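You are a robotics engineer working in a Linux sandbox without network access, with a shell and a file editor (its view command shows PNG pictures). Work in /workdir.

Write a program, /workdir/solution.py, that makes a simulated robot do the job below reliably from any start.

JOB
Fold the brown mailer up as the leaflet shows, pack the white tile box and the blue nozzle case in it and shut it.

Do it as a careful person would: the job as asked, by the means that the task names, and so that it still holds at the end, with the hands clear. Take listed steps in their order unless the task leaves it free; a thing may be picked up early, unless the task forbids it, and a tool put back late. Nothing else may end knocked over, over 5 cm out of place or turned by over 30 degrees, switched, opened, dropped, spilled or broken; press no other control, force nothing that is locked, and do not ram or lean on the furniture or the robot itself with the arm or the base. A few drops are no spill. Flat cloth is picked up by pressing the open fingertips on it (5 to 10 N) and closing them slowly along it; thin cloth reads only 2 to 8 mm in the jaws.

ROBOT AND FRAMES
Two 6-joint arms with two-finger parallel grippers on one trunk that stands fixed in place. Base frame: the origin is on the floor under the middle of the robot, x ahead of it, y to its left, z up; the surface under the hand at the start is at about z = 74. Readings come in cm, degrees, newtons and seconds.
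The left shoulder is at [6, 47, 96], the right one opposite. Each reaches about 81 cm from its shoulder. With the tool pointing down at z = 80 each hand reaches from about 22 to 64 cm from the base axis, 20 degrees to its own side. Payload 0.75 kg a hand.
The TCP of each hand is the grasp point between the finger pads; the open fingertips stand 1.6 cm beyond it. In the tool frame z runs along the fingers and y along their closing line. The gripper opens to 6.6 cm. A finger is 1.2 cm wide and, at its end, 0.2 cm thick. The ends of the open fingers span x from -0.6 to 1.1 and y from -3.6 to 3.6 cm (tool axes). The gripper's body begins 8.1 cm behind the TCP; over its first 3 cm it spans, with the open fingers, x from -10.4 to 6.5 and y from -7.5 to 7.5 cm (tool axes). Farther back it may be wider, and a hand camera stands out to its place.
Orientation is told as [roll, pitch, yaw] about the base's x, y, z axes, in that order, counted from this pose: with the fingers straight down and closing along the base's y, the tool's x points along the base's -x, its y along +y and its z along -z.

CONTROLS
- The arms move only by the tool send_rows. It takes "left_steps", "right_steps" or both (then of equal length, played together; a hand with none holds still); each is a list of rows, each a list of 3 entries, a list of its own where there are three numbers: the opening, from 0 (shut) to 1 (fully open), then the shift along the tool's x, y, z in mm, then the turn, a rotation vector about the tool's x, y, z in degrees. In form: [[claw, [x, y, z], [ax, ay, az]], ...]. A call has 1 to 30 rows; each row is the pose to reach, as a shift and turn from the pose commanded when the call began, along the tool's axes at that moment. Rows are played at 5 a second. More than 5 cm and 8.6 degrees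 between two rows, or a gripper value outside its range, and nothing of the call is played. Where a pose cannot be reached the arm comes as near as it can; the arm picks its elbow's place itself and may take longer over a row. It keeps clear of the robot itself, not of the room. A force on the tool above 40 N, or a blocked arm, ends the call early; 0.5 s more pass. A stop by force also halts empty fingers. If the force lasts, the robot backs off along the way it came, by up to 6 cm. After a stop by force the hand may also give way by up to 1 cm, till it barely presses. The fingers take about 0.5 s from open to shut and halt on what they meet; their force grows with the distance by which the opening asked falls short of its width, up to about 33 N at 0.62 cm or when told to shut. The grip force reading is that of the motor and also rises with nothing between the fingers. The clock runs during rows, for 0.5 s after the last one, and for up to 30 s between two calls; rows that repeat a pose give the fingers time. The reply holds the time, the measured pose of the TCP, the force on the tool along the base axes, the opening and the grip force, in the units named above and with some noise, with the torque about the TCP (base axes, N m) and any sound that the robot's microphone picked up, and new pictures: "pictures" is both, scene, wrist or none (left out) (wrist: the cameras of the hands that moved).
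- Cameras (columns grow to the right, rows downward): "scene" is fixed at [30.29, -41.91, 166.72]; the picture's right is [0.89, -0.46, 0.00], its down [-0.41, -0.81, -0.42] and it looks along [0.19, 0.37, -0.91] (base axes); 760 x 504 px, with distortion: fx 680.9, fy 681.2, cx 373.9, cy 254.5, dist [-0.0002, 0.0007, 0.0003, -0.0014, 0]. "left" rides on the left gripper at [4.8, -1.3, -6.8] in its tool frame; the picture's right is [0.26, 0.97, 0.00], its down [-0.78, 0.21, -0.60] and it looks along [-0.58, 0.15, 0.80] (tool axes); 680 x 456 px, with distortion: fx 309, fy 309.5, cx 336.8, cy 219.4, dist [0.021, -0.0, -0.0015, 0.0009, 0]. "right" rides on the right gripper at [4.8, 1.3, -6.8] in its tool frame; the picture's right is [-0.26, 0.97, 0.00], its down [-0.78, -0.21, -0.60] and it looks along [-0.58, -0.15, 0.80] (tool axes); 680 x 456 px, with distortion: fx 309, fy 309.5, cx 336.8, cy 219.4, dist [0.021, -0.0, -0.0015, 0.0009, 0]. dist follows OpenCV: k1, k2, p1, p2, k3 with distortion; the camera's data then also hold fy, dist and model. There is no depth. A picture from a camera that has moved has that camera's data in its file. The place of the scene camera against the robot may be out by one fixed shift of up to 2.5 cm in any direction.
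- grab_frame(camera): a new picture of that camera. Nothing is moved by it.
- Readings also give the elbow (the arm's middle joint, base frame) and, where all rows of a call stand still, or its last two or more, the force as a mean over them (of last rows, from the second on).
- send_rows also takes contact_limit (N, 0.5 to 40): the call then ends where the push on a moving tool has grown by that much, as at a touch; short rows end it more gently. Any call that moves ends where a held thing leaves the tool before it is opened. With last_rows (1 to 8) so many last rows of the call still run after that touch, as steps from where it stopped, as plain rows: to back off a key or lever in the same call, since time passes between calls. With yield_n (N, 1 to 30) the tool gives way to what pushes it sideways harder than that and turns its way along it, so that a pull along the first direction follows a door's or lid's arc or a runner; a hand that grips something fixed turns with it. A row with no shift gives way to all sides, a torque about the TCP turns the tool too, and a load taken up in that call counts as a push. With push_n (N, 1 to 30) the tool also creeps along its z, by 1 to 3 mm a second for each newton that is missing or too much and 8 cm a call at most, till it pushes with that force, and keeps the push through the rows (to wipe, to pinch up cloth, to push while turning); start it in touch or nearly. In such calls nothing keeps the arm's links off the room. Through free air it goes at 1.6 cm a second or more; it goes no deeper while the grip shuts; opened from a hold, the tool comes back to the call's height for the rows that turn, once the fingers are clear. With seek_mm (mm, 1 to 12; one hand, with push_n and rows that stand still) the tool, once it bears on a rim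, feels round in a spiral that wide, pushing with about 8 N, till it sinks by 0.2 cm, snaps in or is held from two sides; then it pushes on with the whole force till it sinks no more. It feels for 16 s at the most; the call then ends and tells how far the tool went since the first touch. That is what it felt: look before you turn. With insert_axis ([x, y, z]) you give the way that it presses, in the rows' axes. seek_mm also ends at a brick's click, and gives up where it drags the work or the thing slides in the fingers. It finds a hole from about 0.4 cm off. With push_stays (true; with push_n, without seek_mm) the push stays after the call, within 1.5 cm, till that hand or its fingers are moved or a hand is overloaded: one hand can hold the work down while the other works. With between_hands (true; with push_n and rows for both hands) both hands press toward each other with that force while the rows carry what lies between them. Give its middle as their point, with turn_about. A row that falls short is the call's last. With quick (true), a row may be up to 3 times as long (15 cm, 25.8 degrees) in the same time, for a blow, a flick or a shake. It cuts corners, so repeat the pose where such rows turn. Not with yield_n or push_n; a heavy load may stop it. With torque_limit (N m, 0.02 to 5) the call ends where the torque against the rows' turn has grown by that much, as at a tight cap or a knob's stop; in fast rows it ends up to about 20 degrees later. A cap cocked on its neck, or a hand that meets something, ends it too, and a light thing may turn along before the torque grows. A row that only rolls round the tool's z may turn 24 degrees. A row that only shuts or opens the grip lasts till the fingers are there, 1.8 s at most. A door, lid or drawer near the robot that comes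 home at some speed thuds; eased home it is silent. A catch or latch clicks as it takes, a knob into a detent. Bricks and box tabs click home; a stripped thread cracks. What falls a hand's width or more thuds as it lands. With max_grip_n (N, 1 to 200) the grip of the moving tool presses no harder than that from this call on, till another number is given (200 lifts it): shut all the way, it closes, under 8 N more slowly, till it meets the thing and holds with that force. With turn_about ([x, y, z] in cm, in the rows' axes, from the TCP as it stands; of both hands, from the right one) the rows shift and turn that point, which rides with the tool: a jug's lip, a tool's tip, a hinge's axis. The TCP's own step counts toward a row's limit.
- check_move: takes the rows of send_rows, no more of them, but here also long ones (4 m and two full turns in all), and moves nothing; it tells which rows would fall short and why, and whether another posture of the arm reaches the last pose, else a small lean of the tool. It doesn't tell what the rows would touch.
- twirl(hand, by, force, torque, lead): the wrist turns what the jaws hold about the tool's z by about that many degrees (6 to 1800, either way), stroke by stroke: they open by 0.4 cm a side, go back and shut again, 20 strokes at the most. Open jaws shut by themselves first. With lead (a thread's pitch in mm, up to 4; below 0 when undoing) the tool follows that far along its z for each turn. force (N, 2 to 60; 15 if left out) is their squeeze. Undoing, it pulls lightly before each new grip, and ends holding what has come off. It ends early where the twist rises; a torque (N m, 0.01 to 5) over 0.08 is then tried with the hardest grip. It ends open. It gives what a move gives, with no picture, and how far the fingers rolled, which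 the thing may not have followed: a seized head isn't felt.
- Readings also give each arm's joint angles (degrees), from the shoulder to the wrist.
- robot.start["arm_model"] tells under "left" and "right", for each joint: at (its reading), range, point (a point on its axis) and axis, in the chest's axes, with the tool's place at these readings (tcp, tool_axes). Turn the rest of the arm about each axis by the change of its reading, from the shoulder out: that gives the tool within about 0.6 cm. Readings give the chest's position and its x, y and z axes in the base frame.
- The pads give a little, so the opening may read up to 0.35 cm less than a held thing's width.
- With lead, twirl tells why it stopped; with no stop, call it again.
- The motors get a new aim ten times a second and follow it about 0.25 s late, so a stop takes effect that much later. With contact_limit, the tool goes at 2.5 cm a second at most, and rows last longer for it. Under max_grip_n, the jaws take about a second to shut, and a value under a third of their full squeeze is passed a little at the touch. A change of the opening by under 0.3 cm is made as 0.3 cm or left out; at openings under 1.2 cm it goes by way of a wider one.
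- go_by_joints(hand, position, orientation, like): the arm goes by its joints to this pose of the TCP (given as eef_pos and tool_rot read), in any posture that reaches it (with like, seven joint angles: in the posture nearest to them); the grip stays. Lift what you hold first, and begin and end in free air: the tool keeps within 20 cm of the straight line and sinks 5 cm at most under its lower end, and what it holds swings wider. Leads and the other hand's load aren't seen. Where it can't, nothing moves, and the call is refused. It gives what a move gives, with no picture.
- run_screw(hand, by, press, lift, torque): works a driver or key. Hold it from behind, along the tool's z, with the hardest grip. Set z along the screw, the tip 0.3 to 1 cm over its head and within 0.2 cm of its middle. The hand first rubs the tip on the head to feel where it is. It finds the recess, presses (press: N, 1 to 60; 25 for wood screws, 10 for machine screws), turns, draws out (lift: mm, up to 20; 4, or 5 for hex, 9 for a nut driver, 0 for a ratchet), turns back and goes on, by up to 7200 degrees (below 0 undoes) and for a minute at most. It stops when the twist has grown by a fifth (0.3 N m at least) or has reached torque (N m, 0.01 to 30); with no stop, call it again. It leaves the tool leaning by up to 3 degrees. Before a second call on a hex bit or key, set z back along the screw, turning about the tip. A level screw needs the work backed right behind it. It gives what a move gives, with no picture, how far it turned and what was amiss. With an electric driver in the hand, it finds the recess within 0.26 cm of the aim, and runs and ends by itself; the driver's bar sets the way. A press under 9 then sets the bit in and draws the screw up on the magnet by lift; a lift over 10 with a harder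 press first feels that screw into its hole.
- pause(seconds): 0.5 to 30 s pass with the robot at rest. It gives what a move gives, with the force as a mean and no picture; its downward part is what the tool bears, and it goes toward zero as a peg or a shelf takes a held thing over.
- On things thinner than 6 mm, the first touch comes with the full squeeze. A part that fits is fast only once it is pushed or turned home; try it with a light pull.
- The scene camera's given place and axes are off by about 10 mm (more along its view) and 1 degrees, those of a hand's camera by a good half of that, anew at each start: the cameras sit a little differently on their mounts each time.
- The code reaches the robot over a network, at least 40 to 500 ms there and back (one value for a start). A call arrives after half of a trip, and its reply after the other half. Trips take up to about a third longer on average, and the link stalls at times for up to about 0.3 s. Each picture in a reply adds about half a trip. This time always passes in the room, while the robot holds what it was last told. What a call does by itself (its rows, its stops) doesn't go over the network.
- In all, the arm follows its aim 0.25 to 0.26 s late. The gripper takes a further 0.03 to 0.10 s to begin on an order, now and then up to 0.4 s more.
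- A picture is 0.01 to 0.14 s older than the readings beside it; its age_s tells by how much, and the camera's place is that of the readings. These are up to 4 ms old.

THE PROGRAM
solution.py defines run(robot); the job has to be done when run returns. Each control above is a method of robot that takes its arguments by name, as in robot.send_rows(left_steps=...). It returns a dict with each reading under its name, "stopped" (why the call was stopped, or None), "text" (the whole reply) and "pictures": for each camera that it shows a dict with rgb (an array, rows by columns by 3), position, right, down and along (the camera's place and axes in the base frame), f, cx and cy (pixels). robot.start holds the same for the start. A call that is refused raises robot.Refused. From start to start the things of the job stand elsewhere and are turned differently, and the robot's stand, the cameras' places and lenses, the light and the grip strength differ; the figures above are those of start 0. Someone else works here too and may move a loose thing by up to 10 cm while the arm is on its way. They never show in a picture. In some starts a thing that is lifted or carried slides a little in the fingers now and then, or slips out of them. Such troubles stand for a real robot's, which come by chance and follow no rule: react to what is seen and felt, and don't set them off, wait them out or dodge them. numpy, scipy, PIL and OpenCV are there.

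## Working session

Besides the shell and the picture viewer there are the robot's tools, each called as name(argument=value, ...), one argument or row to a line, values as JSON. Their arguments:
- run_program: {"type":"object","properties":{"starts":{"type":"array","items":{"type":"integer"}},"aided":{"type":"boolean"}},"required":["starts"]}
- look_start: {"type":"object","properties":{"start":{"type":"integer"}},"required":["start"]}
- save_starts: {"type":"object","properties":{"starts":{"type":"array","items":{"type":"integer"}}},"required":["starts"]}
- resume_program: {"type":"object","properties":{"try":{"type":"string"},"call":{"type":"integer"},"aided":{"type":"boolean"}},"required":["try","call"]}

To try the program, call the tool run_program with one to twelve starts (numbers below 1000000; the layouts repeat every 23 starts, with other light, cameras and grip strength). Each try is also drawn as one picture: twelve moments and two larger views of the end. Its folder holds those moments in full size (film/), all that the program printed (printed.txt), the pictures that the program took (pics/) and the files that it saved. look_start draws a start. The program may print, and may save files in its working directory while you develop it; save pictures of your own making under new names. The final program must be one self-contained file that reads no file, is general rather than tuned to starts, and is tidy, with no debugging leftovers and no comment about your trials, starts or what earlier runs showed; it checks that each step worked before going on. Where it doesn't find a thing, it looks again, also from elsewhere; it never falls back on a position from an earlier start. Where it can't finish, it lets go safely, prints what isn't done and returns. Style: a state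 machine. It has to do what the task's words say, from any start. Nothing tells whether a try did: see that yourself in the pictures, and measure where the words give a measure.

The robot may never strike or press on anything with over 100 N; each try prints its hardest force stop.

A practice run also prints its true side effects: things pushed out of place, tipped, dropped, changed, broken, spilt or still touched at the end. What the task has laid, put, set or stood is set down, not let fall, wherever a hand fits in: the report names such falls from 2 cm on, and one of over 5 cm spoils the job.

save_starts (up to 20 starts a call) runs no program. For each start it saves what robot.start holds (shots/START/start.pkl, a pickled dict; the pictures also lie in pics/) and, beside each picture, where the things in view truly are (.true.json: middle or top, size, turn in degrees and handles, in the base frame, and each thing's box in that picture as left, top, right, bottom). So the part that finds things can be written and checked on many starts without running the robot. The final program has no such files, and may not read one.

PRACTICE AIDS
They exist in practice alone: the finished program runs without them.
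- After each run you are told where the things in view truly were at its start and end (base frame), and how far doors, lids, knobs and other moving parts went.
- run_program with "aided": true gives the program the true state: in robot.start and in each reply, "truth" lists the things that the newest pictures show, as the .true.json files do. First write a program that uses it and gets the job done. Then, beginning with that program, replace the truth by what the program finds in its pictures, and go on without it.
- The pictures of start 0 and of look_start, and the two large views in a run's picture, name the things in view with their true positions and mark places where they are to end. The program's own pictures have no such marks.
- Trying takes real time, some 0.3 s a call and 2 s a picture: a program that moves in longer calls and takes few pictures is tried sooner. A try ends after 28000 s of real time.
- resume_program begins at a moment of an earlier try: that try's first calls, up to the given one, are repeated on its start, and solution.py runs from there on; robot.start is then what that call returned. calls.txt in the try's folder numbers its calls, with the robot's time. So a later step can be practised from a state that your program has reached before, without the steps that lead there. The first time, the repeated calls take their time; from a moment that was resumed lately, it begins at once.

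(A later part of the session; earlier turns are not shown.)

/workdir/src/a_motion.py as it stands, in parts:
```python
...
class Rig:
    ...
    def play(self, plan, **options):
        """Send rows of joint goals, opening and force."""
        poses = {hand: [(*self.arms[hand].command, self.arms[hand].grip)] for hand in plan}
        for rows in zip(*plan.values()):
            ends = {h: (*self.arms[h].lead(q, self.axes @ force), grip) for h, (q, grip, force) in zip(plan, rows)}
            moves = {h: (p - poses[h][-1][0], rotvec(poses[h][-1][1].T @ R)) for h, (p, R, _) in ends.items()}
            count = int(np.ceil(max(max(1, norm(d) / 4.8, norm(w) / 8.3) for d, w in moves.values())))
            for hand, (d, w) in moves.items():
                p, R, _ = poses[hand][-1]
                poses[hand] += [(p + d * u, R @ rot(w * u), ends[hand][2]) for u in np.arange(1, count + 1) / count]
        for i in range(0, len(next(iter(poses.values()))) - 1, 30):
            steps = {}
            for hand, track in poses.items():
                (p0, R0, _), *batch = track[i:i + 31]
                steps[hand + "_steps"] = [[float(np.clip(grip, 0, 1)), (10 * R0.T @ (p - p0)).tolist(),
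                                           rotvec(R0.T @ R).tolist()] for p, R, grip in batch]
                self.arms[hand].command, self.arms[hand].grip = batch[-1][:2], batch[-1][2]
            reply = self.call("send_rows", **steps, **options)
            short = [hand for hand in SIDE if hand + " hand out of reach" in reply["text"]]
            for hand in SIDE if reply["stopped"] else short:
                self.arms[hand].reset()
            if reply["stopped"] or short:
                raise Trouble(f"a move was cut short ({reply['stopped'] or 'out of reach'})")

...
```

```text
truly, at the start (base frame, cm): brown mailer middle [38.3, -14.0, 74.1], turned -58.0 degrees; white tile box middle [42.7, 9.1, 74.8], turned -92.0 degrees; brown mailer inside top [38.6, -13.8, 74.3], turned -58.0 degrees; blue nozzle case middle [57.6, -40.7, 74.9], turned -106.0 degrees; brown mailer left back ear middle [39.4, -1.5, 74.1], turned to 0.0 degrees (shut 90.0, open 0.0); brown mailer left wall top middle [30.5, -1.4, 74.1], turned to -0.0 degrees (shut 90.0, open 0.0); brown mailer left outer wall middle [32.3, -4.3, 74.1], turned to -0.0 degrees (shut 90.0, open 0.0); brown mailer left inner wall middle [28.7, 1.4, 74.1], turned to -0.0 degrees (shut 90.0, open 0.0); brown mailer left lid wing middle [46.2, 2.0, 74.1], turned to 0.0 degrees (shut 90.0, open 0.0); brown mailer left front ear middle [26.6, -9.5, 74.1], turned to -0.0 degrees (shut 90.0, open 0.0); brown mailer back wall middle [44.8, -9.9, 74.1], turned to -0.0 degrees (shut 90.0, open 0.0); brown mailer lid middle [51.2, -5.9, 74.1], turned to -0.0 degrees (shut 90.0, open 0.0); brown mailer front wall middle [31.8, -18.0, 74.1], turned to 0.0 degrees (shut 90.0, open 0.0); brown mailer tuck flap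 middle [57.3, -2.1, 74.1], turned to -0.0 degrees (shut 90.0, open 0.0); brown mailer right back ear middle [50.0, -18.5, 74.1], turned to 0.0 degrees (shut 90.0, open 0.0); brown mailer right lid wing middle [56.2, -13.9, 74.1], turned to 0.0 degrees (shut 90.0, open 0.0)
truly, at the end (base frame, cm): brown mailer right wall top middle [39.1, -8.6, 80.2], turned to 90.7 degrees (shut 90.0, open 0.0); brown mailer right outer wall middle [39.0, -8.9, 77.2], turned to 89.5 degrees (shut 90.0, open 0.0); brown mailer right lid wing middle [39.6, -7.9, 77.8], turned to 89.3 degrees (shut 90.0, open 0.0); brown mailer right inner wall middle [39.3, -8.3, 77.3], turned to 88.6 degrees (shut 90.0, open 0.0); brown mailer left wall top middle [44.3, 6.6, 80.2], turned to 93.6 degrees (shut 90.0, open 0.0); brown mailer left outer wall middle [44.4, 6.9, 77.2], turned to 89.6 degrees (shut 90.0, open 0.0); brown mailer left lid wing middle [44.2, 5.7, 77.8], turned to 91.3 degrees (shut 90.0, open 0.0); brown mailer left inner wall middle [44.2, 6.2, 77.2], turned to 85.7 degrees (shut 90.0, open 0.0); brown mailer lid middle [41.7, -1.0, 80.0], turned to 91.5 degrees (shut 90.0, open 0.0); brown mailer front wall middle [37.3, 0.5, 77.2], turned to 89.2 degrees (shut 90.0, open 0.0); brown mailer tuck flap middle [37.6, 0.4, 77.1], turned to 88.1 degrees (shut 90.0, open 0.0); brown mailer back wall middle [46.1, -2.5, 77.2], turned to 91.3 degrees (shut 90.0, open 0.0)
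truly, parts that move: brown mailer left back ear turns from 90 (shut) to 0 (open) degrees: 0 at the start, -26 to 127.7 on the way, 89.4 at the end; brown mailer left wall top turns from 90 (shut) to 0 (open) degrees: -0 at the start, -0 to 99.8 on the way, 93.6 at the end; brown mailer left outer wall turns from 90 (shut) to 0 (open) degrees: -0 at the start, -0 to 90.5 on the way, 89.6 at the end; brown mailer left inner wall turns from 90 (shut) to 0 (open) degrees: -0 at the start, -0 to 114.7 on the way, 85.7 at the end; brown mailer left lid wing turns from 90 (shut) to 0 (open) degrees: 0 at the start, -1 to 172 on the way, 91.3 at the end; brown mailer left front ear turns from 90 (shut) to 0 (open) degrees: -0 at the start, -0 to 172 on the way, 89.4 at the end; brown mailer back wall turns from 90 (shut) to 0 (open) degrees: -0 at the start, -0.3 to 146.4 on the way, 91.3 at the end; brown mailer lid turns from 90 (shut) to 0 (open) degrees: -0 at the start, -94.7 to 91.5 on the way, 91.5 at the end

start 17: the program ran to its end; ended at 802 s after 467 calls; force stops 0; side effects: none; picture: runs/058_start17/film.png
truly, at the start (base frame, cm): brown mailer middle [35.8, 5.3, 74.1], turned -79.0 degrees; white tile box middle [29.4, 34.4, 74.8], turned -48.0 degrees; brown mailer inside top [36.2, 5.4, 74.3], turned -79.0 degrees; blue nozzle case middle [42.4, -28.5, 74.9], turned -122.0 degrees; brown mailer right front ear middle [30.2, -5.9, 74.1], turned to -0.0 degrees (shut 90.0, open 0.0); brown mailer front wall middle [28.3, 3.9, 74.1], turned to 0.0 degrees (shut 90.0, open 0.0); brown mailer right outer wall middle [37.9, -5.9, 74.1], turned to -0.0 degrees (shut 90.0, open 0.0); brown mailer right wall top middle [38.5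, -9.2, 74.1], turned to -0.0 degrees (shut 90.0, open 0.0); brown mailer right inner wall middle [39.1, -12.4, 74.1], turned to -0.0 degrees (shut 90.0, open 0.0); brown mailer left inner wall middle [32.4, 23.1, 74.1], turned to -0.0 degrees (shut 90.0, open 0.0); brown mailer left wall top middle [33.1, 19.9, 74.1], turned to -0.0 degrees (shut 90.0, open 0.0); brown mailer left outer wall middle [33.7, 16.5, 74.1], turned to -0.0 degrees (shut 90.0, open 0.0); brown mailer right back ear middle [45.1, -3.1, 74.1], turned to 0.0 degrees (shut 90.0, open 0.0); brown mailer left back ear middle [41.4, 16.6, 74.1], turned to 0.0 degrees (shut 90.0, open 0.0); brown mailer left front ear middle [26.5, 13.8, 74.1], turned to -0.0 degrees (shut 90.0, open 0.0); brown mailer back wall middle [43.4, 6.8, 74.1], turned to -0.0 degrees (shut 90.0, open 0.0)
truly, at the end (base frame, cm): brown mailer middle [36.5, -0.8, 74.1], turned -91.0 degrees; brown mailer right wall top middle [36.4, -8.9, 80.3], turned to 89.5 degrees (shut 90.0, open 0.0); brown mailer left wall top middle [36.6, 7.2, 80.3], turned to 89.8 degrees (shut 90.0, open 0.0); brown mailer right outer wall middle [36.4, -9.2, 77.2], turned to 89.5 degrees (shut 90.0, open 0.0); brown mailer right lid wing middle [36.6, -8.1, 77.8], turned to 89.3 degrees (shut 90.0, open 0.0); brown mailer right inner wall middle [36.4, -8.5, 77.3], turned to 89.8 degrees (shut 90.0, open 0.0); brown mailer left outer wall middle [36.7, 7.5, 77.2], turned to 89.5 degrees (shut 90.0, open 0.0); brown mailer left inner wall middle [36.6, 6.8, 77.3], turned to 89.6 degrees (shut 90.0, open 0.0); brown mailer left lid wing middle [36.8, 6.3, 77.8], turned to 90.8 degrees (shut 90.0, open 0.0); brown mailer lid middle [36.6, -0.8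, 80.0], turned to 91.5 degrees (shut 90.0, open 0.0); brown mailer front wall middle [31.8, -0.8, 77.2], turned to 89.2 degrees (shut 90.0, open 0.0); brown mailer tuck flap middle [32.1, -0.8, 77.1], turned to 88.1 degrees (shut 90.0, open 0.0); brown mailer back wall middle [41.1, -0.9, 77.2], turned to 91.2 degrees (shut 90.0, open 0.0)
truly, parts that move: brown mailer right front ear turns from 90 (shut) to 0 (open) degrees: -0 at the start, -0.1 to 172 on the way, 89.4 at the end; brown mailer front wall turns from 90 (shut) to 0 (open) degrees: 0 at the start, 0 to 134.3 on the way, 89.2 at the end; brown mailer right outer wall turns from 90 (shut) to 0 (open) degrees: -0 at the start, -0 to 90.4 on the way, 89.5 at the end; brown mailer right wall top turns from 90 (shut) to 0 (open) degrees: -0 at the start, -0 to 99.6 on the way, 89.5 at the end; brown mailer right inner wall turns from 90 (shut) to 0 (open) degrees: -0 at the start, -0 to 116.6 on the way, 89.8 at the end; brown mailer left inner wall turns from 90 (shut) to 0 (open) degrees: -0 at the start, -0 to 114.3 on the way, 89.6 at the end; brown mailer left wall top turns from 90 (shut) to 0 (open) degrees: -0 at the start, -0 to 99.2 on the way, 89.8 at the end; brown mailer left outer wall turns from 90 (shut) to 0 (open) degrees: -0 at the start, -0 to 90.5 on the way, 89.5 at the end

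start 18: the program ran to its end; ended at 761 s after 448 calls; force stops 0; side effects: none; picture: runs/058_start18/film.png
truly, at the start (base frame, cm): brown mailer middle [36.2, -18.1, 74.1], turned -59.0 degrees; white tile box middle [44.5, 7.9, 74.8], turned -55.0 degrees; brown mailer inside top [36.6, -17.9, 74.3], turned -59.0 degrees; blue nozzle case middle [50.0, -40.5, 74.9], turned -64.0 degrees; brown mailer right front ear middle [34.8, -30.5, 74.1], turned to -0.0 degrees (shut 90.0, open 0.0); brown mailer left inner wall middle [27.0, -2.5, 74.1], turned to -0.0 degrees (shut 90.0, open 0.0); brown mailer front wall middle [29.6, -22.0, 74.1], turned to 0.0 degrees (shut 90.0, open 0.0); brown mailer left wall top middle [28.7, -5.3, 74.1], turned to -0.0 degrees (shut 90.0, open 0.0); brown mailer right outer wall middle [42.0, -27.9, 74.1], turned to -0.0 degrees (shut 90.0, open 0.0); brown mailer left outer wall middle [30.4, -8.3, 74.1], turned to -0.0 degrees (shut 90.0, open 0.0); brown mailer right wall top middle [43.7, -30.8, 74.1], turned to -0.0 degrees (shut 90.0, open 0.0); brown mailer left back ear middle [37.6, -5.6, 74.1], turned to 0.0 degrees (shut 90.0, open 0.0); brown mailer right inner wall middle [45.4, -33.6, 74.1], turned to -0.0 degrees (shut 90.0, open 0.0); brown mailer left front ear middle [24.6, -13.3, 74.1], turned to -0.0 degrees (shut 90.0, open 0.0); brown mailer left lid wing middle [44.5, -2.3, 74.1], turned to 0.0 degrees (shut 90.0, open 0.0); brown mailer right back ear middle [47.8, -22.9, 74.1], turned to 0.0 degrees (shut 90.0, open 0.0)
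truly, at the end (base frame, cm): brown mailer middle [35.5, 0.4, 74.1], turned -93.0 degrees; brown mailer left wall top middle [36.0, 8.5, 80.3], turned to 86.1 degrees (shut 90.0, open 0.0); brown mailer right wall top middle [35.0, -7.6, 80.3], turned to 89.7 degrees (shut 90.0, open 0.0); brown mailer left outer wall middle [36.0, 8.8, 77.2], turned to 89.5 degrees (shut 90.0, open 0.0); brown mailer right outer wall middle [35.0, -7.9, 77.2], turned to 89.5 degrees (shut 90.0, open 0.0); brown mailer left inner wall middle [36.0, 8.1, 77.3], turned to 93.2 degrees (shut 90.0, open 0.0); brown mailer left lid wing middle [36.1, 7.5, 77.8], turned to 92.3 degrees (shut 90.0, open 0.0); brown mailer right lid wing middle [35.3, -6.8, 77.8], turned to 89.9 degrees (shut 90.0, open 0.0); brown mailer right inner wall middle [35.1, -7.2, 77.3], turned to 89.6 degrees (shut 90.0, open 0.0); brown mailer lid middle [35.5, 0.4, 80.0], turned to 91.5 degrees (shut 90.0, open 0.0); brown mailer front wall middle [30.8, 0.7, 77.2], turned to 89.1 degrees (shut 90.0, open 0.0); brown mailer tuck flap middle [31.1, 0.7, 77.1], turned to 88.1 degrees (shut 90.0, open 0.0); brown mailer back wall middle [40.1, 0.2, 77.2], turned to 91.3 degrees (shut 90.0, open 0.0)
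truly, parts that move: brown mailer right front ear turns from 90 (shut) to 0 (open) degrees: -0 at the start, -0 to 172 on the way, 89.4 at the end; brown mailer left inner wall turns from 90 (shut) to 0 (open) degrees: -0 at the start, -0 to 114.6 on the way, 93.2 at the end; brown mailer front wall turns from 90 (shut) to 0 (open) degrees: 0 at the start, 0 to 132.5 on the way, 89.1 at the end; brown mailer left wall top turns from 90 (shut) to 0 (open) degrees: -0 at the start, -0 to 100.2 on the way, 86.1 at the end; brown mailer right outer wall turns from 90 (shut) to 0 (open) degrees: -0 at the start, -0 to 90.4 on the way, 89.5 at the end; brown mailer left outer wall turns from 90 (shut) to 0 (open) degrees: -0 at the start, -0 to 90.5 on the way, 89.5 at the end; brown mailer right wall top turns from 90 (shut) to 0 (open) degrees: -0 at the start, -0 to 98.5 on the way, 89.7 at the end; brown mailer left back ear turns from 90 (shut) to 0 (open) degrees: 0 at the start, -23.3 to 125.8 on the way, 89.4 at the end
```

```bash
cd /workdir; for d in runs/058_*; do echo "### $d"; grep '^TROUBLE\|^== END\|^Not done\|^The mailer' $d/out.txt | sed 's/the force on the tool passed its limit at/F/; s/(the readings are from after the stop); the commanded pose is now the measured one//; s/a move was cut short//; s/^== END \(#[0-9]* [0-9.]*s [A-Z_]* tries {[^}]*}\).*/END \1/' | cut -c1-190 | uniq -c; done
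```

```text
### runs/058_start0
      1 The mailer is folded, packed and shut.
      1 END #450 797.9s DONE tries {}
### runs/058_start1
      1 The mailer is folded, packed and shut.
      1 END #479 748.7s DONE tries {}
### runs/058_start12
      1 TROUBLE it has sprung open at ['<lambda>:69', 'shut:710', 'require:25']
      1 TROUBLE  (stopped in row 2 (left hand): F 50 N ) at ['<lambda>:69', 'shut:705', 'go:287', 'play:311']
      1 TROUBLE  (stopped in row 4 (right hand): F 40 N ) at ['<lambda>:69', 'shut:703', 'go:287', 'play:311']
      1 TROUBLE  (stopped in row 7 (right hand): F 40 N ) at ['<lambda>:69', 'shut:703', 'go:287', 'play:311']
      1 TROUBLE  (stopped in row 2 (left hand): F 40 N ) at ['<lambda>:69', 'shut:692', 'settle:329', 'play:311']
      1 Not done: shut the lid.
      1 END #549 842.2s SHUT tries {'CLEAR': 2, 'CENTRE': 2, 'SHUT': 5}
### runs/058_start15
      1 TROUBLE a pose is out of the left arm's reach at ['pick:258', 'pull_nearer:248', 'slide:236', 'travel:260', 'require:25']
      4 TROUBLE the fingers have not got far enough onto the wing at ['<lambda>:57', 'raise_back:345', 'require:25']
      1 TROUBLE  (out of reach) at ['pick:258', 'pull_nearer:248', 'slide:237', 'go:287', 'play:311']
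      1 TROUBLE it has sprung open at ['<lambda>:69', 'shut:710', 'require:25']
      1 TROUBLE  (stopped in row 2 (left hand): F 40 N ) at ['<lambda>:69', 'shut:692', 'settle:329', 'play:311']
      1 TROUBLE  (stopped in row 2 (left hand): F 51 N ) at ['<lambda>:69', 'shut:705', 'go:287', 'play:311']
      1 The mailer is folded, packed and shut.
      1 END #659 1153.2s DONE tries {'CLEAR': 2, 'BACK': 5, 'PACK_TILES': 2, 'SHUT': 4}
### runs/058_start16
      1 TROUBLE it has sprung open at ['<lambda>:69', 'shut:710', 'require:25']
      1 TROUBLE  (stopped in row 2 (left hand): F 40 N ) at ['<lambda>:69', 'shut:692', 'settle:329', 'play:311']
      1 TROUBLE  (stopped in row 3 (left hand): F 40 N ) at ['<lambda>:69', 'shut:705', 'go:287', 'play:311']
      1 TROUBLE  (stopped in row 2 (left hand): F 51 N ) at ['<lambda>:69', 'shut:705', 'go:287', 'play:311']
      1 TROUBLE  (stopped in row 2 (left hand): F 48 N ) at ['<lambda>:69', 'shut:705', 'go:287', 'play:311']
      1 Not done: shut the lid.
      1 END #567 922.3s SHUT tries {'SHUT': 5}
### runs/058_start17
      1 The mailer is folded, packed and shut.
      1 END #467 801.6s DONE tries {}
### runs/058_start18
      1 The mailer is folded, packed and shut.
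      1 END #448 760.7s DONE tries {'CLEAR': 2, 'CENTRE': 2}
### runs/058_start2
      1 TROUBLE  (stopped in row 4 (left hand): the arm was blocked; the commanded pose is now the measured one) at ['<lambda>:61', 'square_back:532', 'go:287', 'play:311']
      1 TROUBLE it has sprung open at ['<lambda>:69', 'shut:710', 'require:25']
      1 TROUBLE  (stopped in row 2 (left hand): F 40 N ) at ['<lambda>:69', 'shut:692', 'settle:329', 'play:311']
      1 TROUBLE  (stopped in row 2 (left hand): F 47 N ) at ['<lambda>:69', 'shut:705', 'go:287', 'play:311']
      1 TROUBLE  (stopped in row 2 (left hand): F 52 N ) at ['<lambda>:69', 'shut:705', 'go:287', 'play:311']
      1 TROUBLE  (stopped in row 2 (left hand): F 51 N ) at ['<lambda>:69', 'shut:705', 'go:287', 'play:311']
      1 Not done: shut the lid.
      1 END #606 1045.1s SHUT tries {'SQUARE': 2, 'SHUT': 5}
### runs/058_start21
      1 TROUBLE  (stopped in row 1 (right hand): F 40 N ) at ['<lambda>:57', 'raise_back:344', 'pinch:142', 'go:287', 'play:311']
      1 The mailer is folded, packed and shut.
      1 END #516 1006.6s DONE tries {'CLEAR': 2, 'CENTRE': 2, 'BACK': 2}
### runs/058_start6
      1 TROUBLE it has sprung open at ['<lambda>:69', 'shut:710', 'require:25']
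      1 TROUBLE  (stopped in row 2 (left hand): F 47 N ) at ['<lambda>:69', 'shut:705', 'go:287', 'play:311']
      3 TROUBLE  (stopped in row 2 (left hand): F 40 N ) at ['<lambda>:69', 'shut:692', 'settle:329', 'play:311']
      1 Not done: shut the lid.
      1 END #575 860.6s SHUT tries {'SHUT': 5}
### runs/058_start7
      1 TROUBLE  (stopped in row 4 (left hand): the arm was blocked; the commanded pose is now the measured one) at ['<lambda>:61', 'square_back:532', 'go:287', 'play:311']
      1 The mailer is folded, packed and shut.
      1 END #556 855.4s DONE tries {'SQUARE': 2}
### runs/058_start9
      1 TROUBLE it has sprung open at ['<lambda>:69', 'shut:710', 'require:25']
      3 TROUBLE  (stopped in row 2 (left hand): F 40 N ) at ['<lambda>:69', 'shut:692', 'settle:329', 'play:311']
      1 TROUBLE  (stopped in row 2 (left hand): F 45 N ) at ['<lambda>:69', 'shut:705', 'go:287', 'play:311']
      1 Not done: shut the lid.
      1 END #552 1050.5s SHUT tries {'SHUT': 5}
```

```bash
cd /workdir; wc -l src/*.py; cat src/f_job.py
```

```text
  329 src/a_motion.py
   58 src/b_mailer.py
  249 src/c_vision.py
  164 src/d_cameras.py
  306 src/e_bench.py
  714 src/f_job.py
 1820 total


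# --------------------------------------------------------------------- job

class State(Enum):
    """The steps of the job in their order; each says what it is to achieve."""
    SURVEY = "find the mailer and the things"
    CLEAR = "make room for the folding"
    CENTRE = "slide the blank between the hands"
    CALIBRATE = "measure the hands against the blank"
    FRONT = "fold the front wall up"
    BACK = "fold the back wall up"
    RIGHT_EARS = "fold the right ears in"
    LEFT_EARS = "fold the left ears in"
    LEFT_SIDE = "fold and lock the left side wall"
    SQUARE = "set the back wall upright"
    RIGHT_SIDE = "fold and lock the right side wall"
    SEAT = "press both side walls home"
    PACK_TILES = "pack the tile box"
    PACK_NOZZLES = "pack the nozzle case"
    RIGHT_WING = "bend the lid's right wing"
    LEFT_WING = "bend the lid's left wing"
    TUCK = "bend the tuck flap"
    SHUT = "shut the lid"
    DONE = "leave the hands clear"


ATTEMPTS = 5
# The pose of the mailer that suits both arms best, and the room that the hands need low over the table around it.
BEST_X = 36.1
HANDS_ROOM = ((-4, 9, 35), (9, 21, 25))
# Azimuth, elevation and roll of the hand for the calibration pictures.
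FIRST_VIEWS = ((0, 80, -90), (30, 55, -90), (0, 55, -140), (0, 35, 180), (0, 70, 180), (0, 85, 0))
SECOND_VIEWS = ((0, 85, -40), (0, 50, -90), (45, 50, -90), (40, 50, -150), (0, 20, 180), (0, 55, 150), (0, 70, 180))
# Places on the blank where a fingertip can drag it.
DRAG_POINTS = [(x, y * s) for x, y in ((0, 5), (0, 11.5), (0, 18), (7.7, 5.5), (15, 4), (22, 2)) for s in (1, -1)]


class Job(Bench):
    """The state machine. A step raises Trouble where it has not worked, and is then tried anew."""

    def __init__(self, robot):
        super().__init__(robot)
        self.state = State.SURVEY
        self.attempts = Counter()
        self.clearance = None
        self.parked = {}

    def steps(self):
        """What each state does. A step may give the state to go to; else the next one follows."""
        return {
            State.SURVEY: self.survey,
            State.CLEAR: self.make_room,
            State.CENTRE: self.centre,
            State.CALIBRATE: self.refine_calibration,
            State.FRONT: lambda: self.raise_front("right"),
            State.BACK: lambda: self.raise_back("left"),
            State.RIGHT_EARS: lambda: self.fold_ears("right"),
            State.LEFT_EARS: lambda: self.fold_ears("left"),
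            State.LEFT_SIDE: lambda: self.fold_side("left"),
            State.SQUARE: lambda: self.square_back("left"),
            State.RIGHT_SIDE: lambda: self.fold_side("right"),
            State.SEAT: self.seat_sides,
            State.PACK_TILES: lambda: self.pack(TILES, 2.5),
            State.PACK_NOZZLES: lambda: self.pack(NOZZLES, -2.9),
            State.RIGHT_WING: lambda: self.fold_wing("right"),
            State.LEFT_WING: lambda: self.fold_wing("left"),
            State.TUCK: lambda: self.fold_tuck("left"),
            State.SHUT: lambda: self.shut("left"),
        }

    def run(self):
        order, steps = list(State), self.steps()
        while self.state is not State.DONE and self.attempts[self.state] < ATTEMPTS:
            self.attempts[self.state] += 1
            try:
                self.state = steps[self.state]() or order[order.index(self.state) + 1]
            except (Trouble, self.robot.Refused) as trouble:
                print(f"Could not {self.state.value}: {trouble}.")
                self.let_go()
        with suppress(Trouble, self.robot.Refused):
            self.stand_back(*LOOKOUTS[0])
        if self.state is State.DONE:
            print("The mailer is folded, packed and shut.")
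        else:
            print("Not done: " + "; ".join(state.value for state in order[order.index(self.state):-1]) + ".")

    def let_go(self):
        """Free both hands, the holding one last, and see how the mailer has been left."""
        for hand in sorted(SIDE, key=lambda hand: hand == self.holder):
            with suppress(Trouble, self.robot.Refused):
                self.put_back(hand)
            with suppress(Trouble, self.robot.Refused):
                self.withdraw(hand)
        self.holder = None
        if self.workplace:
            doubts = self.mailer.doubt
            doubts.update({crease: max(doubt, 15) for crease, doubt in doubts.items() if doubt > .1})
            with suppress(Trouble, self.robot.Refused):
                self.inspect(*SIDE)

    # Getting ready

    def survey(self):
        for lookout in LOOKOUTS:
            self.stand_back(*lookout)
            blank, scenes = Mailer(vec(36, 0, TABLE), 0), [self.cameras.view("scene")]
            if blank.search(scenes[0], 40, 180) > .4:
                break
        else:
            raise Trouble("the mailer is not to be seen")
        self.cameras.start_series(blank)
        self.cameras.sight(scenes[0])
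        for hand, s in SIDE.items():
            middle = blank.origin + 4 * blank.axes[:, 0]
            target = vec(np.clip(middle[0], 38, 42), s * np.clip(s * middle[1] + 5, -10, 22), TABLE)
            for angles in FIRST_VIEWS:
                key = self.from_base(self.cameras.key(hand, aim(hand, *angles), target, 26))
                if self.posture(hand, key) is not None:
                    self.travel({hand: [key]})
                    self.cameras.sight(self.cameras.view(hand))
            scenes.append(self.cameras.view("scene"))
            self.stand_back(*LOOKOUTS[hand == "right"])
        self.adopt(self.cameras.calibrate())
        scenes.append(self.cameras.view("scene"))
        for view in scenes:
            view.position, view.axes = scenes[-1].position, scenes[-1].axes
        self.find(TILES, NOZZLES)
        self.clearance = TableMap(scenes, self.mailer, self.places.values())
        self.workplace = self.choose_workplace()

    def choose_workplace(self):
        """The pose near the best one in which the base lies well on the table and the lid runs into nothing."""
        def cost(blank):
            base, *_, lid, tuck = blank.polygons()[:5]
            want = np.r_[3 - self.clearance(base), .5 - self.clearance(np.vstack([lid, tuck]))]
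            return 2 * max(0, want.max()) + abs(blank.origin[1])

        return min((Mailer(vec(BEST_X, y, TABLE), 0) for y in range(-3, 2)), key=cost)

    def on_the_way(self, share):
        """The blank after this share of its way to the workplace."""
        goal = self.workplace
        return Mailer(self.origin + share * (goal.origin - self.origin),
                      self.mailer.yaw + share * wrap(goal.yaw - self.mailer.yaw))

    def room_around(self, points):
        """How far points lie from where the blank will slide and the hands will work."""
        swept = np.vstack([POINTS[::3] @ blank.axes.T + blank.origin for blank in map(self.on_the_way, np.linspace(0, 1, 11))])
        x, y, _ = ((points - self.workplace.origin) @ self.workplace.axes).T
        return np.min([cKDTree(swept).query(points)[0]]
                      + [np.max([near - x, x - far, np.abs(y) - side], 0) for near, far, side in HANDS_ROOM], 0)

    def make_room(self):
        if not all(self.places.values()):
            self.find(TILES, NOZZLES)
        for _ in range(4):
            in_the_way = [thing for thing, place in self.places.items() if self.room_around(place.p[None])[0] < 4.5
                          and not (thing in self.parked and norm(place.p - self.parked[thing]) < 3)]
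            if not in_the_way:
                return
            self.park(in_the_way[0])
            self.find(TILES, NOZZLES)
        raise Trouble("a thing keeps getting in the way")

    def park(self, thing):
        """Move a thing to the nearest spot where it is out of the way."""
        hand = self.pick(thing)
        key, start = self.key(hand), self.loads[hand][1]
        spots = grid(vec(44, SIDE[hand] * 30), 30, 2, TABLE).reshape(-1, 3)
        room = np.min([self.room_around(spots) - 5.5, self.clearance(spots) - 5.5]
                      + [np.linalg.norm(spots - place.p, axis=1) - 12 for place in self.places.values() if place], 0)
        merit = 8 * np.minimum(room, 0) + np.minimum(room, 2) - np.linalg.norm(spots - start.p, axis=1) / 4
        places = (Place(p, -25 * SIDE[hand]) for p in spots[np.argsort(-merit)] if 28 < p[0] < 57)
        place = next(place for place in places if self.reaches(hand, place))
        goal = self.from_base(thing_key(hand, place, GRASP_HEIGHT, 0))
        self.go({hand: [shifted(key, 2.6 * EZ), shifted(goal, 2.6 * EZ)]}, step=1.5)
        self.set_down(hand, thing, goal)
        self.parked[thing] = place.p

    def plan_drag(self):
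        """Where on the blank each hand presses, and what share of the way they can take it."""
        for share in (1, .6, .3):
            ends = [self.mailer, self.on_the_way(share)]
            usable = {hand: [point for point in DRAG_POINTS if all(self.can_drag(hand, blank, point) for blank in ends)]
                      for hand in SIDE}

            def merit(pair):
                left, right = vec(*pair[0], 0), vec(*pair[1], 0)
                apart = min((blank.axes @ (left - right))[1] for blank in ends)
                return min(apart, 22) - .3 * norm((left + right) / 2 - 2 * EX) if apart > 12 else -np.inf

            pairs = [(left, right) for left in usable["left"] for right in usable["right"]]
            if pairs and max(map(merit, pairs)) > -np.inf:
                return dict(zip(SIDE, max(pairs, key=merit))), share
        raise Trouble("the hands cannot both reach the blank")

    def can_drag(self, hand, blank, point):
        p = blank.origin + blank.axes @ vec(*point, 0)
        return p[0] > 27 and self.posture(hand, self.drag_key(hand, blank, point, -2)) is not None

    def drag_key(self, hand, blank, point, height=0, force=ZERO):
        p = blank.origin + blank.axes @ vec(*point, CARD + height)
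        return self.from_base(Key(p, aim(hand, 0, 68, 180), 0, force))

    def centre(self):
        for tolerance in (.8, .8, 1, 1.3, 1.6, 2, 2):
            if self.look(shift=1) > 3:
                return State.CLEAR
            if self.strayed() < tolerance:
                return None
            points, share = self.plan_drag()
            self.travel({hand: [self.drag_key(hand, self.mailer, points[hand], 5)] for hand in SIDE})
            if self.look() > 1.5:
                return State.CLEAR
            self.go({hand: [self.drag_key(hand, self.mailer, points[hand], *down) for down in ((1,), (0,), (0, -6 * EZ))]
                     for hand in SIDE}, step=1.2)
            way, paths = [self.on_the_way(u) for u in np.linspace(0, share, 5)], {}
            for hand, point in points.items():
                paths[hand] = [self.drag_key(hand, b, point, 0, -6 * EZ + 2 * unit(
                    b.origin - a.origin + (b.axes - a.axes) @ vec(*point, 0))) for a, b in zip(way, way[1:])]
            self.go(paths, dwell=1)
            self.go({hand: [self.drag_key(hand, way[-1], points[hand], height) for height in (0, 5)] for hand in SIDE}, step=2)
            self.adopt(way[-1])
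        raise Trouble("the blank does not stay where it is put")

    def refine_calibration(self):
        self.cameras.start_series(self.mailer)
        for angles in SECOND_VIEWS:
            self.travel({hand: [self.cameras.key(hand, aim(hand, *angles), vec(3, 11 * s, 0), 23)] for hand, s in SIDE.items()})
            for hand in SIDE:
                self.cameras.sight(self.cameras.view(hand))
        self.travel({hand: [self.vantage(hand)] for hand in SIDE})
        for camera in ("scene", *SIDE):
            self.cameras.sight(self.cameras.view(camera))
        self.adopt(self.cameras.calibrate())

    # Front and back wall

    def raise_front(self, hand):
        """One hand holds the base down. The other lifts the wall's edge by friction, then gets under it."""
        other, s = OTHER[hand], SIDE[hand]
        prying = leaning(-10, aim(hand, 0, 70, 180))
        # Friction holds only while the blank stands still, so the first hold is in line with the push.
        in_line = Key(vec(1.6, 4.2 * s, 5), leaning(16, aim(other, 0, 56, 180)), 0)
        aside = Key(vec(.8, -.5 * s, 4), aim(other, 0, 65, 180), 0)
        over_edge = Key(vec(-7.5, 8 * s, 5 + 6 * sin(self.mailer["front"])), prying, 1)
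        flat = self.mailer["front"] < 5
        self.travel({other: [in_line if flat else aside], hand: [over_edge]})
        require(self.look() < 1, "the blank has been moved")
        if flat:
            if self.strayed() > 2.5:
                return State.CENTRE
            self.press_base(other, in_line)
            for depth in (-.1, .05, -.2):
                self.pry(hand, prying, 0, 33, depth)
                self.mailer.expect("front", 8, 6)
                self.look(hand)
                if self.mailer["front"] > 5:
                    break
            else:
                raise Trouble("its edge stays on the table")
            self.lift(other, 3 * EZ)
        self.press_base(other, aside)
        self.look(hand)
        self.pry(hand, prying, self.mailer["front"], 85)
        self.mailer.expect("front", 40, 25)
        self.go(self.braced(hand, [wall_key(hand, 86, .3, height=4.2), wall_key(hand, 88, .2)]), step=.4)
        self.pinch_wall(hand, 88)
        self.lift(other, vec(0, -5 * s, 7))
        return None

    def pry(self, hand, R, start, end, depth=0):
        """Swing the front wall up with one pad pressed against its edge; the finger is aimed this deep into the table."""
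        hinge, length = vec(-4.64, 4.8 * SIDE[hand], 0), 6.06
        beyond = min(1.3, 1.3 * length * sin(start))

        def outward(angle):
            return vec(-cos(angle), 0, sin(angle))

        def force(angle):
            lift = np.clip((angle - start - 4) / 4, 0, 2.5)
            return -np.interp(angle, (15, 60), (7, 3.2)) * outward(angle) + lift * outward(angle + 90)

        def key(angle, gap=0, rise=0, push=ZERO, grip=1):
            at = finger_key(hinge + length * outward(angle) + beyond * R[:, 2] + vec(-gap, 0, rise), R, grip, -EX, push)
            return shifted(at, max(0, finger_key(rise * EZ, R, grip, -EX).p[2] - at.p[2]) * EZ)

        self.go({hand: [key(start, .8, 2.5), key(start, .6, 1)]}, step=2)
        self.settle(hand)
        self.go({hand: [key(start, .5, rise) for rise in (.6, .3, -depth)]})
        self.go(self.braced(hand, [key(start, gap, -depth) for gap in (.25, 0)]
                            + [key(start, 0, -depth, share * force(start)) for share in (.25, .5, .75, 1)]))
        angles = [angle for angle in start + np.degrees(np.r_[.15:1.1:.15, 1.3:9:.3] / length) if angle <= max(end, start + 2)]
        self.go(self.braced(hand, [key(a, push=force(a), grip=np.interp(a, (50, 85), (1, .5))) for a in angles]))
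< truncated lines 304-438 >
...0):
            p, n = spot({wall: 90, ear: angle}, ear, 8.4 * s, 11 * SIDE[hand], -.1 - gap)
            return pad_key(p - .55 * n + rise * EZ, R, 0, push * n)

        start = max(-5, min(self.mailer[ear] - 25, 40))
        self.travel({hand: [key(start, .8, 4.5)]})
        self.go({hand: [key(start, .8)]}, step=2)
        self.mailer.expect(ear, 82, 12 if start > 0 else 28)
        self.go(self.braced(hand, [key(a, push=np.interp(a, (110, 170), (0, 3))) for a in range(10, 171, 20) if a > start]), dwell=1)
        self.go(self.braced(hand, [key(150), key(130), key(130, rise=4.5)]), step=1.5)

    def fold_side(self, hand):
        creases = [f"{hand} {name}" for name in ("outer", "top", "inner")]
        self.take_wall(OTHER[hand])
        if self.mailer[creases[0]] < 15 and self.mailer["back"] > 78:
            self.flatten_ear(hand, "back")
        for _ in range(2):
            outer, top, inner = (self.mailer[crease] for crease in creases)
            for crease, angle in zip(creases, (50, 45, 40)):
                self.mailer.expect(crease, angle, 20)
            if top + inner < 50:
                self.roll_side(hand, outer, top, inner)
            else:
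                self.gather_side(hand, outer)
            clicked = self.latch(hand)
            for crease, angle in zip(creases, (90, 85, 95) if clicked else (54, 50, 50)):
                self.mailer.expect(crease, angle, 4 if clicked else 18)
            self.inspect(hand)
            outer, top, inner = (self.mailer[crease] for crease in creases)
            if outer > 80 and top + inner > 150:
                break
        else:
            raise Trouble("its tab has not caught")
        for crease in creases + [hand + " front ear", hand + " back ear"]:
            self.mailer.expect(crease, 90, .01)

    def roll_side(self, hand, outer, top, inner):
        """Raise the outer wall and roll the inner wall over the ears."""
        s = SIDE[hand]
        stages = [(25, 15, 0, 45, 0, 3.5), (55, 18, 0, 45, 0, 3), (90, 20, 5, 45, 0, 2.5), (90, 20, 5, 45, .85, 2.5),
                  (90, 50, 10, 50, .9, 2.5), (90, 85, 10, 58, .85, 2.8), (90, 90, 40, 68, .7, 3.5), (90, 80, 80, 75, .4, 3.6)]
        if outer < 15:
            under = [Key(vec(.45, s * y, z), aim(hand, 0, 45, -90), 0) for y, z in ((23, 7), (23, .7), (19.2, .7))]
            self.travel({hand: under[:1]})
            self.go({hand: under[1:2]}, step=2)
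            self.slip_under(hand, under[2], 8)
        else:
            behind = flap_key(hand, outer, top, inner, 45, 0, 2.5, 1.5)
            self.travel({hand: [shifted(behind, vec(0, 3 * s, 3))]})
            self.go({hand: [behind]}, step=1)
        for stage in stages[0 if outer < 15 else 1:]:
            self.go({hand: [flap_key(hand, *stage)], self.holder: [self.held(87 if stage[0] < 90 else 90, press=12)]}, step=.6)

    def gather_side(self, hand, outer):
        """Take a side that has been rolled and has sprung back between the fingers again."""
        behind = outer_key(hand, outer, 30, 1, 2)
        self.travel({hand: [shifted(behind, vec(0, 4 * SIDE[hand], 2))]})
        self.go({hand: [behind], self.holder: [self.held(press=12)]}, step=1.5)
        stages = ((outer, 30, 1), (max(outer, 75), 38, 1), (90, 45, 1), (90, 60, .85), (90, 70, .65), (90, 76, .4))
        self.go({hand: [outer_key(hand, *stage) for stage in stages]}, step=.5, turn=4)

    def latch(self, hand):
        """Squeeze the double wall and rock it, which works the inner wall down. Tells whether the tab clicked."""
        s, clicks = SIDE[hand], self.clicks

        def rock(*stages):
            for elevation, grip in stages:
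                key = Key(vec(.45, s * (7.9 if elevation > 85 else 7.6), 2.9), aim(hand, 0, elevation, -90), grip)
                self.go({hand: [key]}, turn=3, dwell=1, max_grip_n=25)

        rock((88, 0))
        for _ in range(4):
            if self.clicks > clicks:
                break
            rock(*((88, .3), (78, .33), (78, 0)) if self.arms[hand].width < 1.15 else ((80, 0), (72, 0)), (84, 0), (93, 0))
        self.go({hand: [Key(vec(.45, s * 8, 2.9), aim(hand, 0, 90, -90), .45)]}, dwell=2)
        self.lift(hand, 6.5 * EZ)
        return self.clicks > clicks

    def seat(self, *hands):
        """Press on top of side walls, so that their tabs are right home."""
        tops = {hand: pad_key(vec(0, 7.85 * SIDE[hand], 6.35), aim(hand, 0, 74, -90)) for hand in hands}
        self.travel({hand: [shifted(top, 4 * EZ)] for hand, top in tops.items()})
        self.go({hand: [shifted(top, .9 * EZ)] for hand, top in tops.items()}, step=2)
        self.settle(*hands)
        self.go({hand: [top, top._replace(force=-12 * EZ)] for hand, top in tops.items()}, dwell=1)
        self.go({hand: [top, shifted(top, 5 * EZ)] for hand, top in tops.items()}, step=2)

    def square_back(self, hand):
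        """Push the back wall home against the finished side wall, by a wing of the lid."""
        self.take_wall(OTHER[hand])
        for most in (8, 11):
            back, slope, wing = self.wing_state(hand)
            if back > 82:
                break
            wing += 5
            grip = self.take_wing(hand, back, slope, wing)
            self.go({self.holder: [self.held(press=15)]})
            self.mailer.expect("back", 80, 12)
            for angle, push in ((back + 6, 1), (70, 2), (76, 2.5), (82, 3), (88, 3.5), (92, 4), (92, 6), (92, most)):
                if angle > back:
                    key = wing_key(hand, angle, 20, wing, 0, vec(-push, 0, -.2 * push), **grip)
                    self.go(self.braced(hand, [key]), step=.4, dwell=1)
            rest = wing_key(hand, 88, 45, wing, 0, **grip)
            self.go(self.braced(hand, [wing_key(hand, 90, 20, wing, 0, **grip), rest, rest._replace(grip=.4)]))
            self.go({hand: [wing_key(hand, 88, 45, wing, .4, x=13.8, y=15)], self.holder: [self.held(press=10)]}, step=2)
            self.mailer.expect("back", 87, 10)
            self.inspect(hand)
            if self.mailer["back"] < 82:
                self.mailer.expect("back", 80, 12)
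                self.look(hand)
        require(self.mailer["back"] > 82, "it has sprung back")
        self.seat(hand)

    def seat_sides(self):
        self.leave_wall()
        self.travel({hand: [self.vantage(hand)] for hand in SIDE})
        self.look(*SIDE)
        self.seat(*SIDE)
        self.inspect(*SIDE)

    # Packing

    def lies_inside(self, thing):
        """Whether a thing lies on the base, clear of where the lid's flaps go."""
        place = self.places.get(thing)
        if not place:
            return False
        p, R = self.local(place.p, rot(place.yaw * EZ))
        x, y = np.abs(R[:2, :2]) @ (thing.length / 2, thing.width / 2)
        return -4.15 < p[0] - x and p[0] + x < 4.9 and abs(p[1]) + y < 6.9

    def pack(self, thing, y):
        if not self.places[thing]:
            self.find(thing)
        lies = self.axes.T @ (self.places[thing].p - self.origin)
        if abs(lies[0]) > 4.6 or abs(lies[1]) > 8:
            hand = self.carry_in(thing, y)
        else:
            hand = "left" if y > 0 else "right"
            if not self.lies_inside(thing):
                self.slide(hand, thing, self.axes @ (vec(.4, y, lies[2]) - lies), aim(hand, 0, 80, 180), CARD)
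        self.inspect(hand)
        self.places[thing] = self.spot_thing(thing, (hand, "scene"), self.origin, 9, TABLE + CARD)
        require(self.lies_inside(thing), "it does not lie well in the mailer")

    def carry_in(self, thing, y):
        """Bring a thing low over the table to the mailer's side, and over the wall. Gives the hand that did it."""
        hand = self.pick(thing)

        def key(x, y, height):
            return self.from_base(thing_key(hand, Place(self.origin + self.axes @ vec(x, y, 0), self.mailer.yaw), height, 0))

        beside = 22 * SIDE[hand]
        self.go({hand: [shifted(self.key(hand), 2 * EZ), key(0, beside, 2.5)]}, step=1.5)
        self.check_grip(hand, thing)
        self.look(OTHER[hand])
        self.go({hand: [key(0, .8 * beside, 8.5), key(.4, y, 8.5)]}, step=2)
        self.look(OTHER[hand])
        self.set_down(hand, thing, key(.4, y, CARD + GRASP_HEIGHT))
        return hand

    # The lid

    def fold_wing(self, hand):
        self.take_wall(OTHER[hand])
        self.inspect(hand)
        if self.mailer[hand + " wing"] < 45:
            self.bend_wing(hand)
            self.inspect(hand)
            require(self.mailer[hand + " wing"] > 40, "it has sprung back")
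        if self.mailer[hand + " wing"] < 82:
            self.flatten_wing(hand)
            self.inspect(hand)
            require(self.mailer[hand + " wing"] > 78, "it has sprung back")

    def bend_wing(self, hand):
        """Take a wing from the lid's edge and turn it past the right angle."""
        s, (back, slope, wing) = SIDE[hand], self.wing_state(hand)

        def key(slope, wing, grip=0, gap=0):
            Q, t = wing_pose(hand, back, slope - back, wing)
            slant = np.interp(wing, (30, 115), (first_slant, 30))
            R = tool(-Q[:, 0] * cos(slant) - s * Q[:, 1] * sin(slant), s * Q[:, 1])
            return pad_key(Q @ vec(15.8, s * 9.9, CARD / 2) + t - gap * R[:, 2], R, grip)

        for first_slant in (34, 42, 50, 58):
            if self.posture(hand, shifted(key(slope, wing, .5, 4), .7 * EX)) is not None:
                break
        self.travel({hand: [shifted(key(slope, wing, .5, 4), vec(0, 3 * s, 3)), key(slope, wing, .5, 4)]})
        self.go({hand: [key(slope, wing, .5), key(slope, wing, .2)]}, step=1.5)
        self.pinch(hand, key(slope, wing), 33)
        self.mailer.expect(hand + " wing", 58, 15)
        turning = [key(np.interp(a, (wing, 100), (slope, 68)), a) for a in (30, 50, 70, 90, 105, 112, 120) if a > wing]
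        self.go({hand: [k for k in turning if self.posture(hand, shifted(k, .7 * EX)) is not None]}, dwell=1)
        self.go({hand: [key(62, 90), key(54, 60), key(54, 60, .3)]})
        self.go({hand: [key(54, 60, .3, 4.5)]}, step=2)

    def flatten_wing(self, hand):
        """Squeeze a bent wing flat on the lid, so that it springs back no farther than square."""
        s = SIDE[hand]
        Q, t = fold(self.mailer.angles)["lid"]

        def key(y, front, rear):
            p = Q @ vec(15.9, s * y, (front + rear) / 2) + t
            return pad_key(p, tool(-s * Q[:, 1], -Q[:, 0]), (front - rear) / 6.6)

        def swung(angle, rear):
            return key(7.2 + 3.6 * cos(angle), 3.6 * sin(angle) + .3, rear)

        self.travel({hand: [shifted(key(14, 3.4, -1.2), vec(0, 2 * s, 4)), key(14, 3.4, -1.2)]})
        self.go({hand: [key(9.5, 3.4, -1.2)]}, step=1.5, max_grip_n=20)
        self.mailer.expect(hand + " wing", 90, 12)
        self.go({hand: [swung(75, -1.1), swung(95, -1), swung(115, -.5), swung(135, -.1), swung(155, 0)]})
        self.go({hand: [key(3.6, CARD, CARD)]}, dwell=2)
        self.go({hand: [swung(150, -.5), swung(120, -.9), swung(90, -1), key(12, 3.9, -1)]}, step=1.2)
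        self.go({hand: [shifted(key(16, 3.9, -1), 4 * EZ)]}, step=3)

    def place_backstop(self, hand, *cameras):
        self.travel({hand: [backstop_key(hand, 2.2, 7.5)]})
        self.look(*cameras)
        self.go({hand: [backstop_key(hand, 1.2)]}, step=2)
        self.go({hand: [backstop_key(hand)]}, dwell=1)

    def fold_tuck(self, hand):
        """Bring the lid half over by the tuck flap and crease the flap there, against the other hand."""
        other = OTHER[hand]
        lid, tuck = self.mailer["back"] + self.mailer["lid"] - 90, self.mailer["tuck"]
        if lid < -15:
            self.take_wall(other)
        self.travel({hand: [tuck_key(hand, lid, tuck, .5, y=12)]})
        self.go({hand: [tuck_key(hand, lid, tuck, .5), tuck_key(hand, lid, tuck, .2)]}, step=1.5)
        self.pinch(hand, tuck_key(hand, lid, tuck), 25)
        self.mailer.expect("tuck", 45, 20)
        if self.holder:
            self.go({hand: [tuck_key(hand, -40, angle) for angle in (20, 40, 60, 85) if angle > tuck]}, dwell=1)
            self.leave_wall()
            self.travel({other: [self.vantage(other)]})
        self.mailer.expect("lid", 0, 20)
        stages = ((-20, 85, 2), (0, 85, 3), (15, 80, 3), (28, 75, 2.5), (36, 75, 2), (42, 85, 2))
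        self.go({hand: [tuck_key(hand, a, b, 0, -press * EZ) for a, b, press in stages if a > min(lid, 40)]})
        self.mailer.expect("lid", 47, 5)
        self.mailer.expect("tuck", 75, 8)
        self.look(other)
        self.place_backstop(other)
        self.go({hand: [tuck_key(hand, 42, 102, 0, vec(2.3, 0, -1.5))], other: [backstop_key(other, push=1.8)]}, dwell=1)
        self.go({hand: [tuck_key(hand, 22, 55), tuck_key(hand, 18, 52, .25)], other: [backstop_key(other)]}, dwell=1)
        self.go({hand: [tuck_key(hand, 16, 52, .25, y=12)]}, step=1.5)
        self.mailer.expect("lid", 11, 10)
        self.mailer.expect("tuck", 52, 10)
        self.inspect(hand)
        require(self.mailer["tuck"] > 35, "it has sprung back")

    def shut(self, hand):
        """Lead the tuck flap in behind the front wall with one finger, then press the lid home with the other."""
        other, s = OTHER[hand], SIDE[hand]
        if norm(self.key(other).p - backstop_key(other).p) > 3:
            self.place_backstop(other, hand)
        lid, tuck = self.mailer["back"] + self.mailer["lid"] - 90, self.mailer["tuck"]
        above = guide_key(hand, lid, tuck, 12, 1, 2.5)
        self.travel({hand: [shifted(above, vec(0, 9 * s, 2)), above]})
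        self.go({hand: [guide_key(hand, lid, tuck, 12, 1, .6)]}, step=1.5)
        self.settle(hand)
        self.mailer.expect("lid", 55, 20)
        self.mailer.expect("tuck", 65, 20)
        for stage in ((22, 54, 12, 1), (31, 58, 12, 1), (38, 63, 12, 1), (43, 70, 12, 1), (46, 78, 13, 1), (48, 88, 15, 1),
                      (49, 98, 17, 1), (50, 108, 20, .9), (52, 113, 21, .8), (56, 113, 21, .8), (60, 111, 21, .8)):
            if sum(stage[:2]) > lid + tuck:
                force = guide_force(*stage[:2])
                self.go({hand: [guide_key(hand, *stage, force=force)], other: [backstop_key(other, push=.8 * force[0])]},
                        step=.4, dwell=1)
        self.go({hand: [lid_key(hand, 61, 18, .8, 3.5)]}, step=.4, dwell=1)
        self.go({hand: [lid_key(hand, 62, 12, 1, 4)], other: [backstop_key(other)]}, step=.3, turn=3, dwell=1)
        self.go({other: [backstop_key(other, 2), backstop_key(other, 2.7, 7)]}, step=1.5)
        for angle, lean, press in ((66, 0, 4.5), (75, -8, 5), (84, -10, 6), (91, -10, 8), (92, -10, 12)):
            self.go({hand: [lid_key(hand, angle, lean, 1, press)]}, step=.4, turn=4, dwell=1)
        self.lift(hand, 8 * EZ)
        self.mailer.expect("lid", 85, 18)
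        self.mailer.expect("tuck", 85, 20)
        self.inspect(*SIDE)
        require(self.mailer["back"] + self.mailer["lid"] > 175 and self.mailer["tuck"] > 75, "it has sprung open")


def run(robot):
    Job(robot).run()
```

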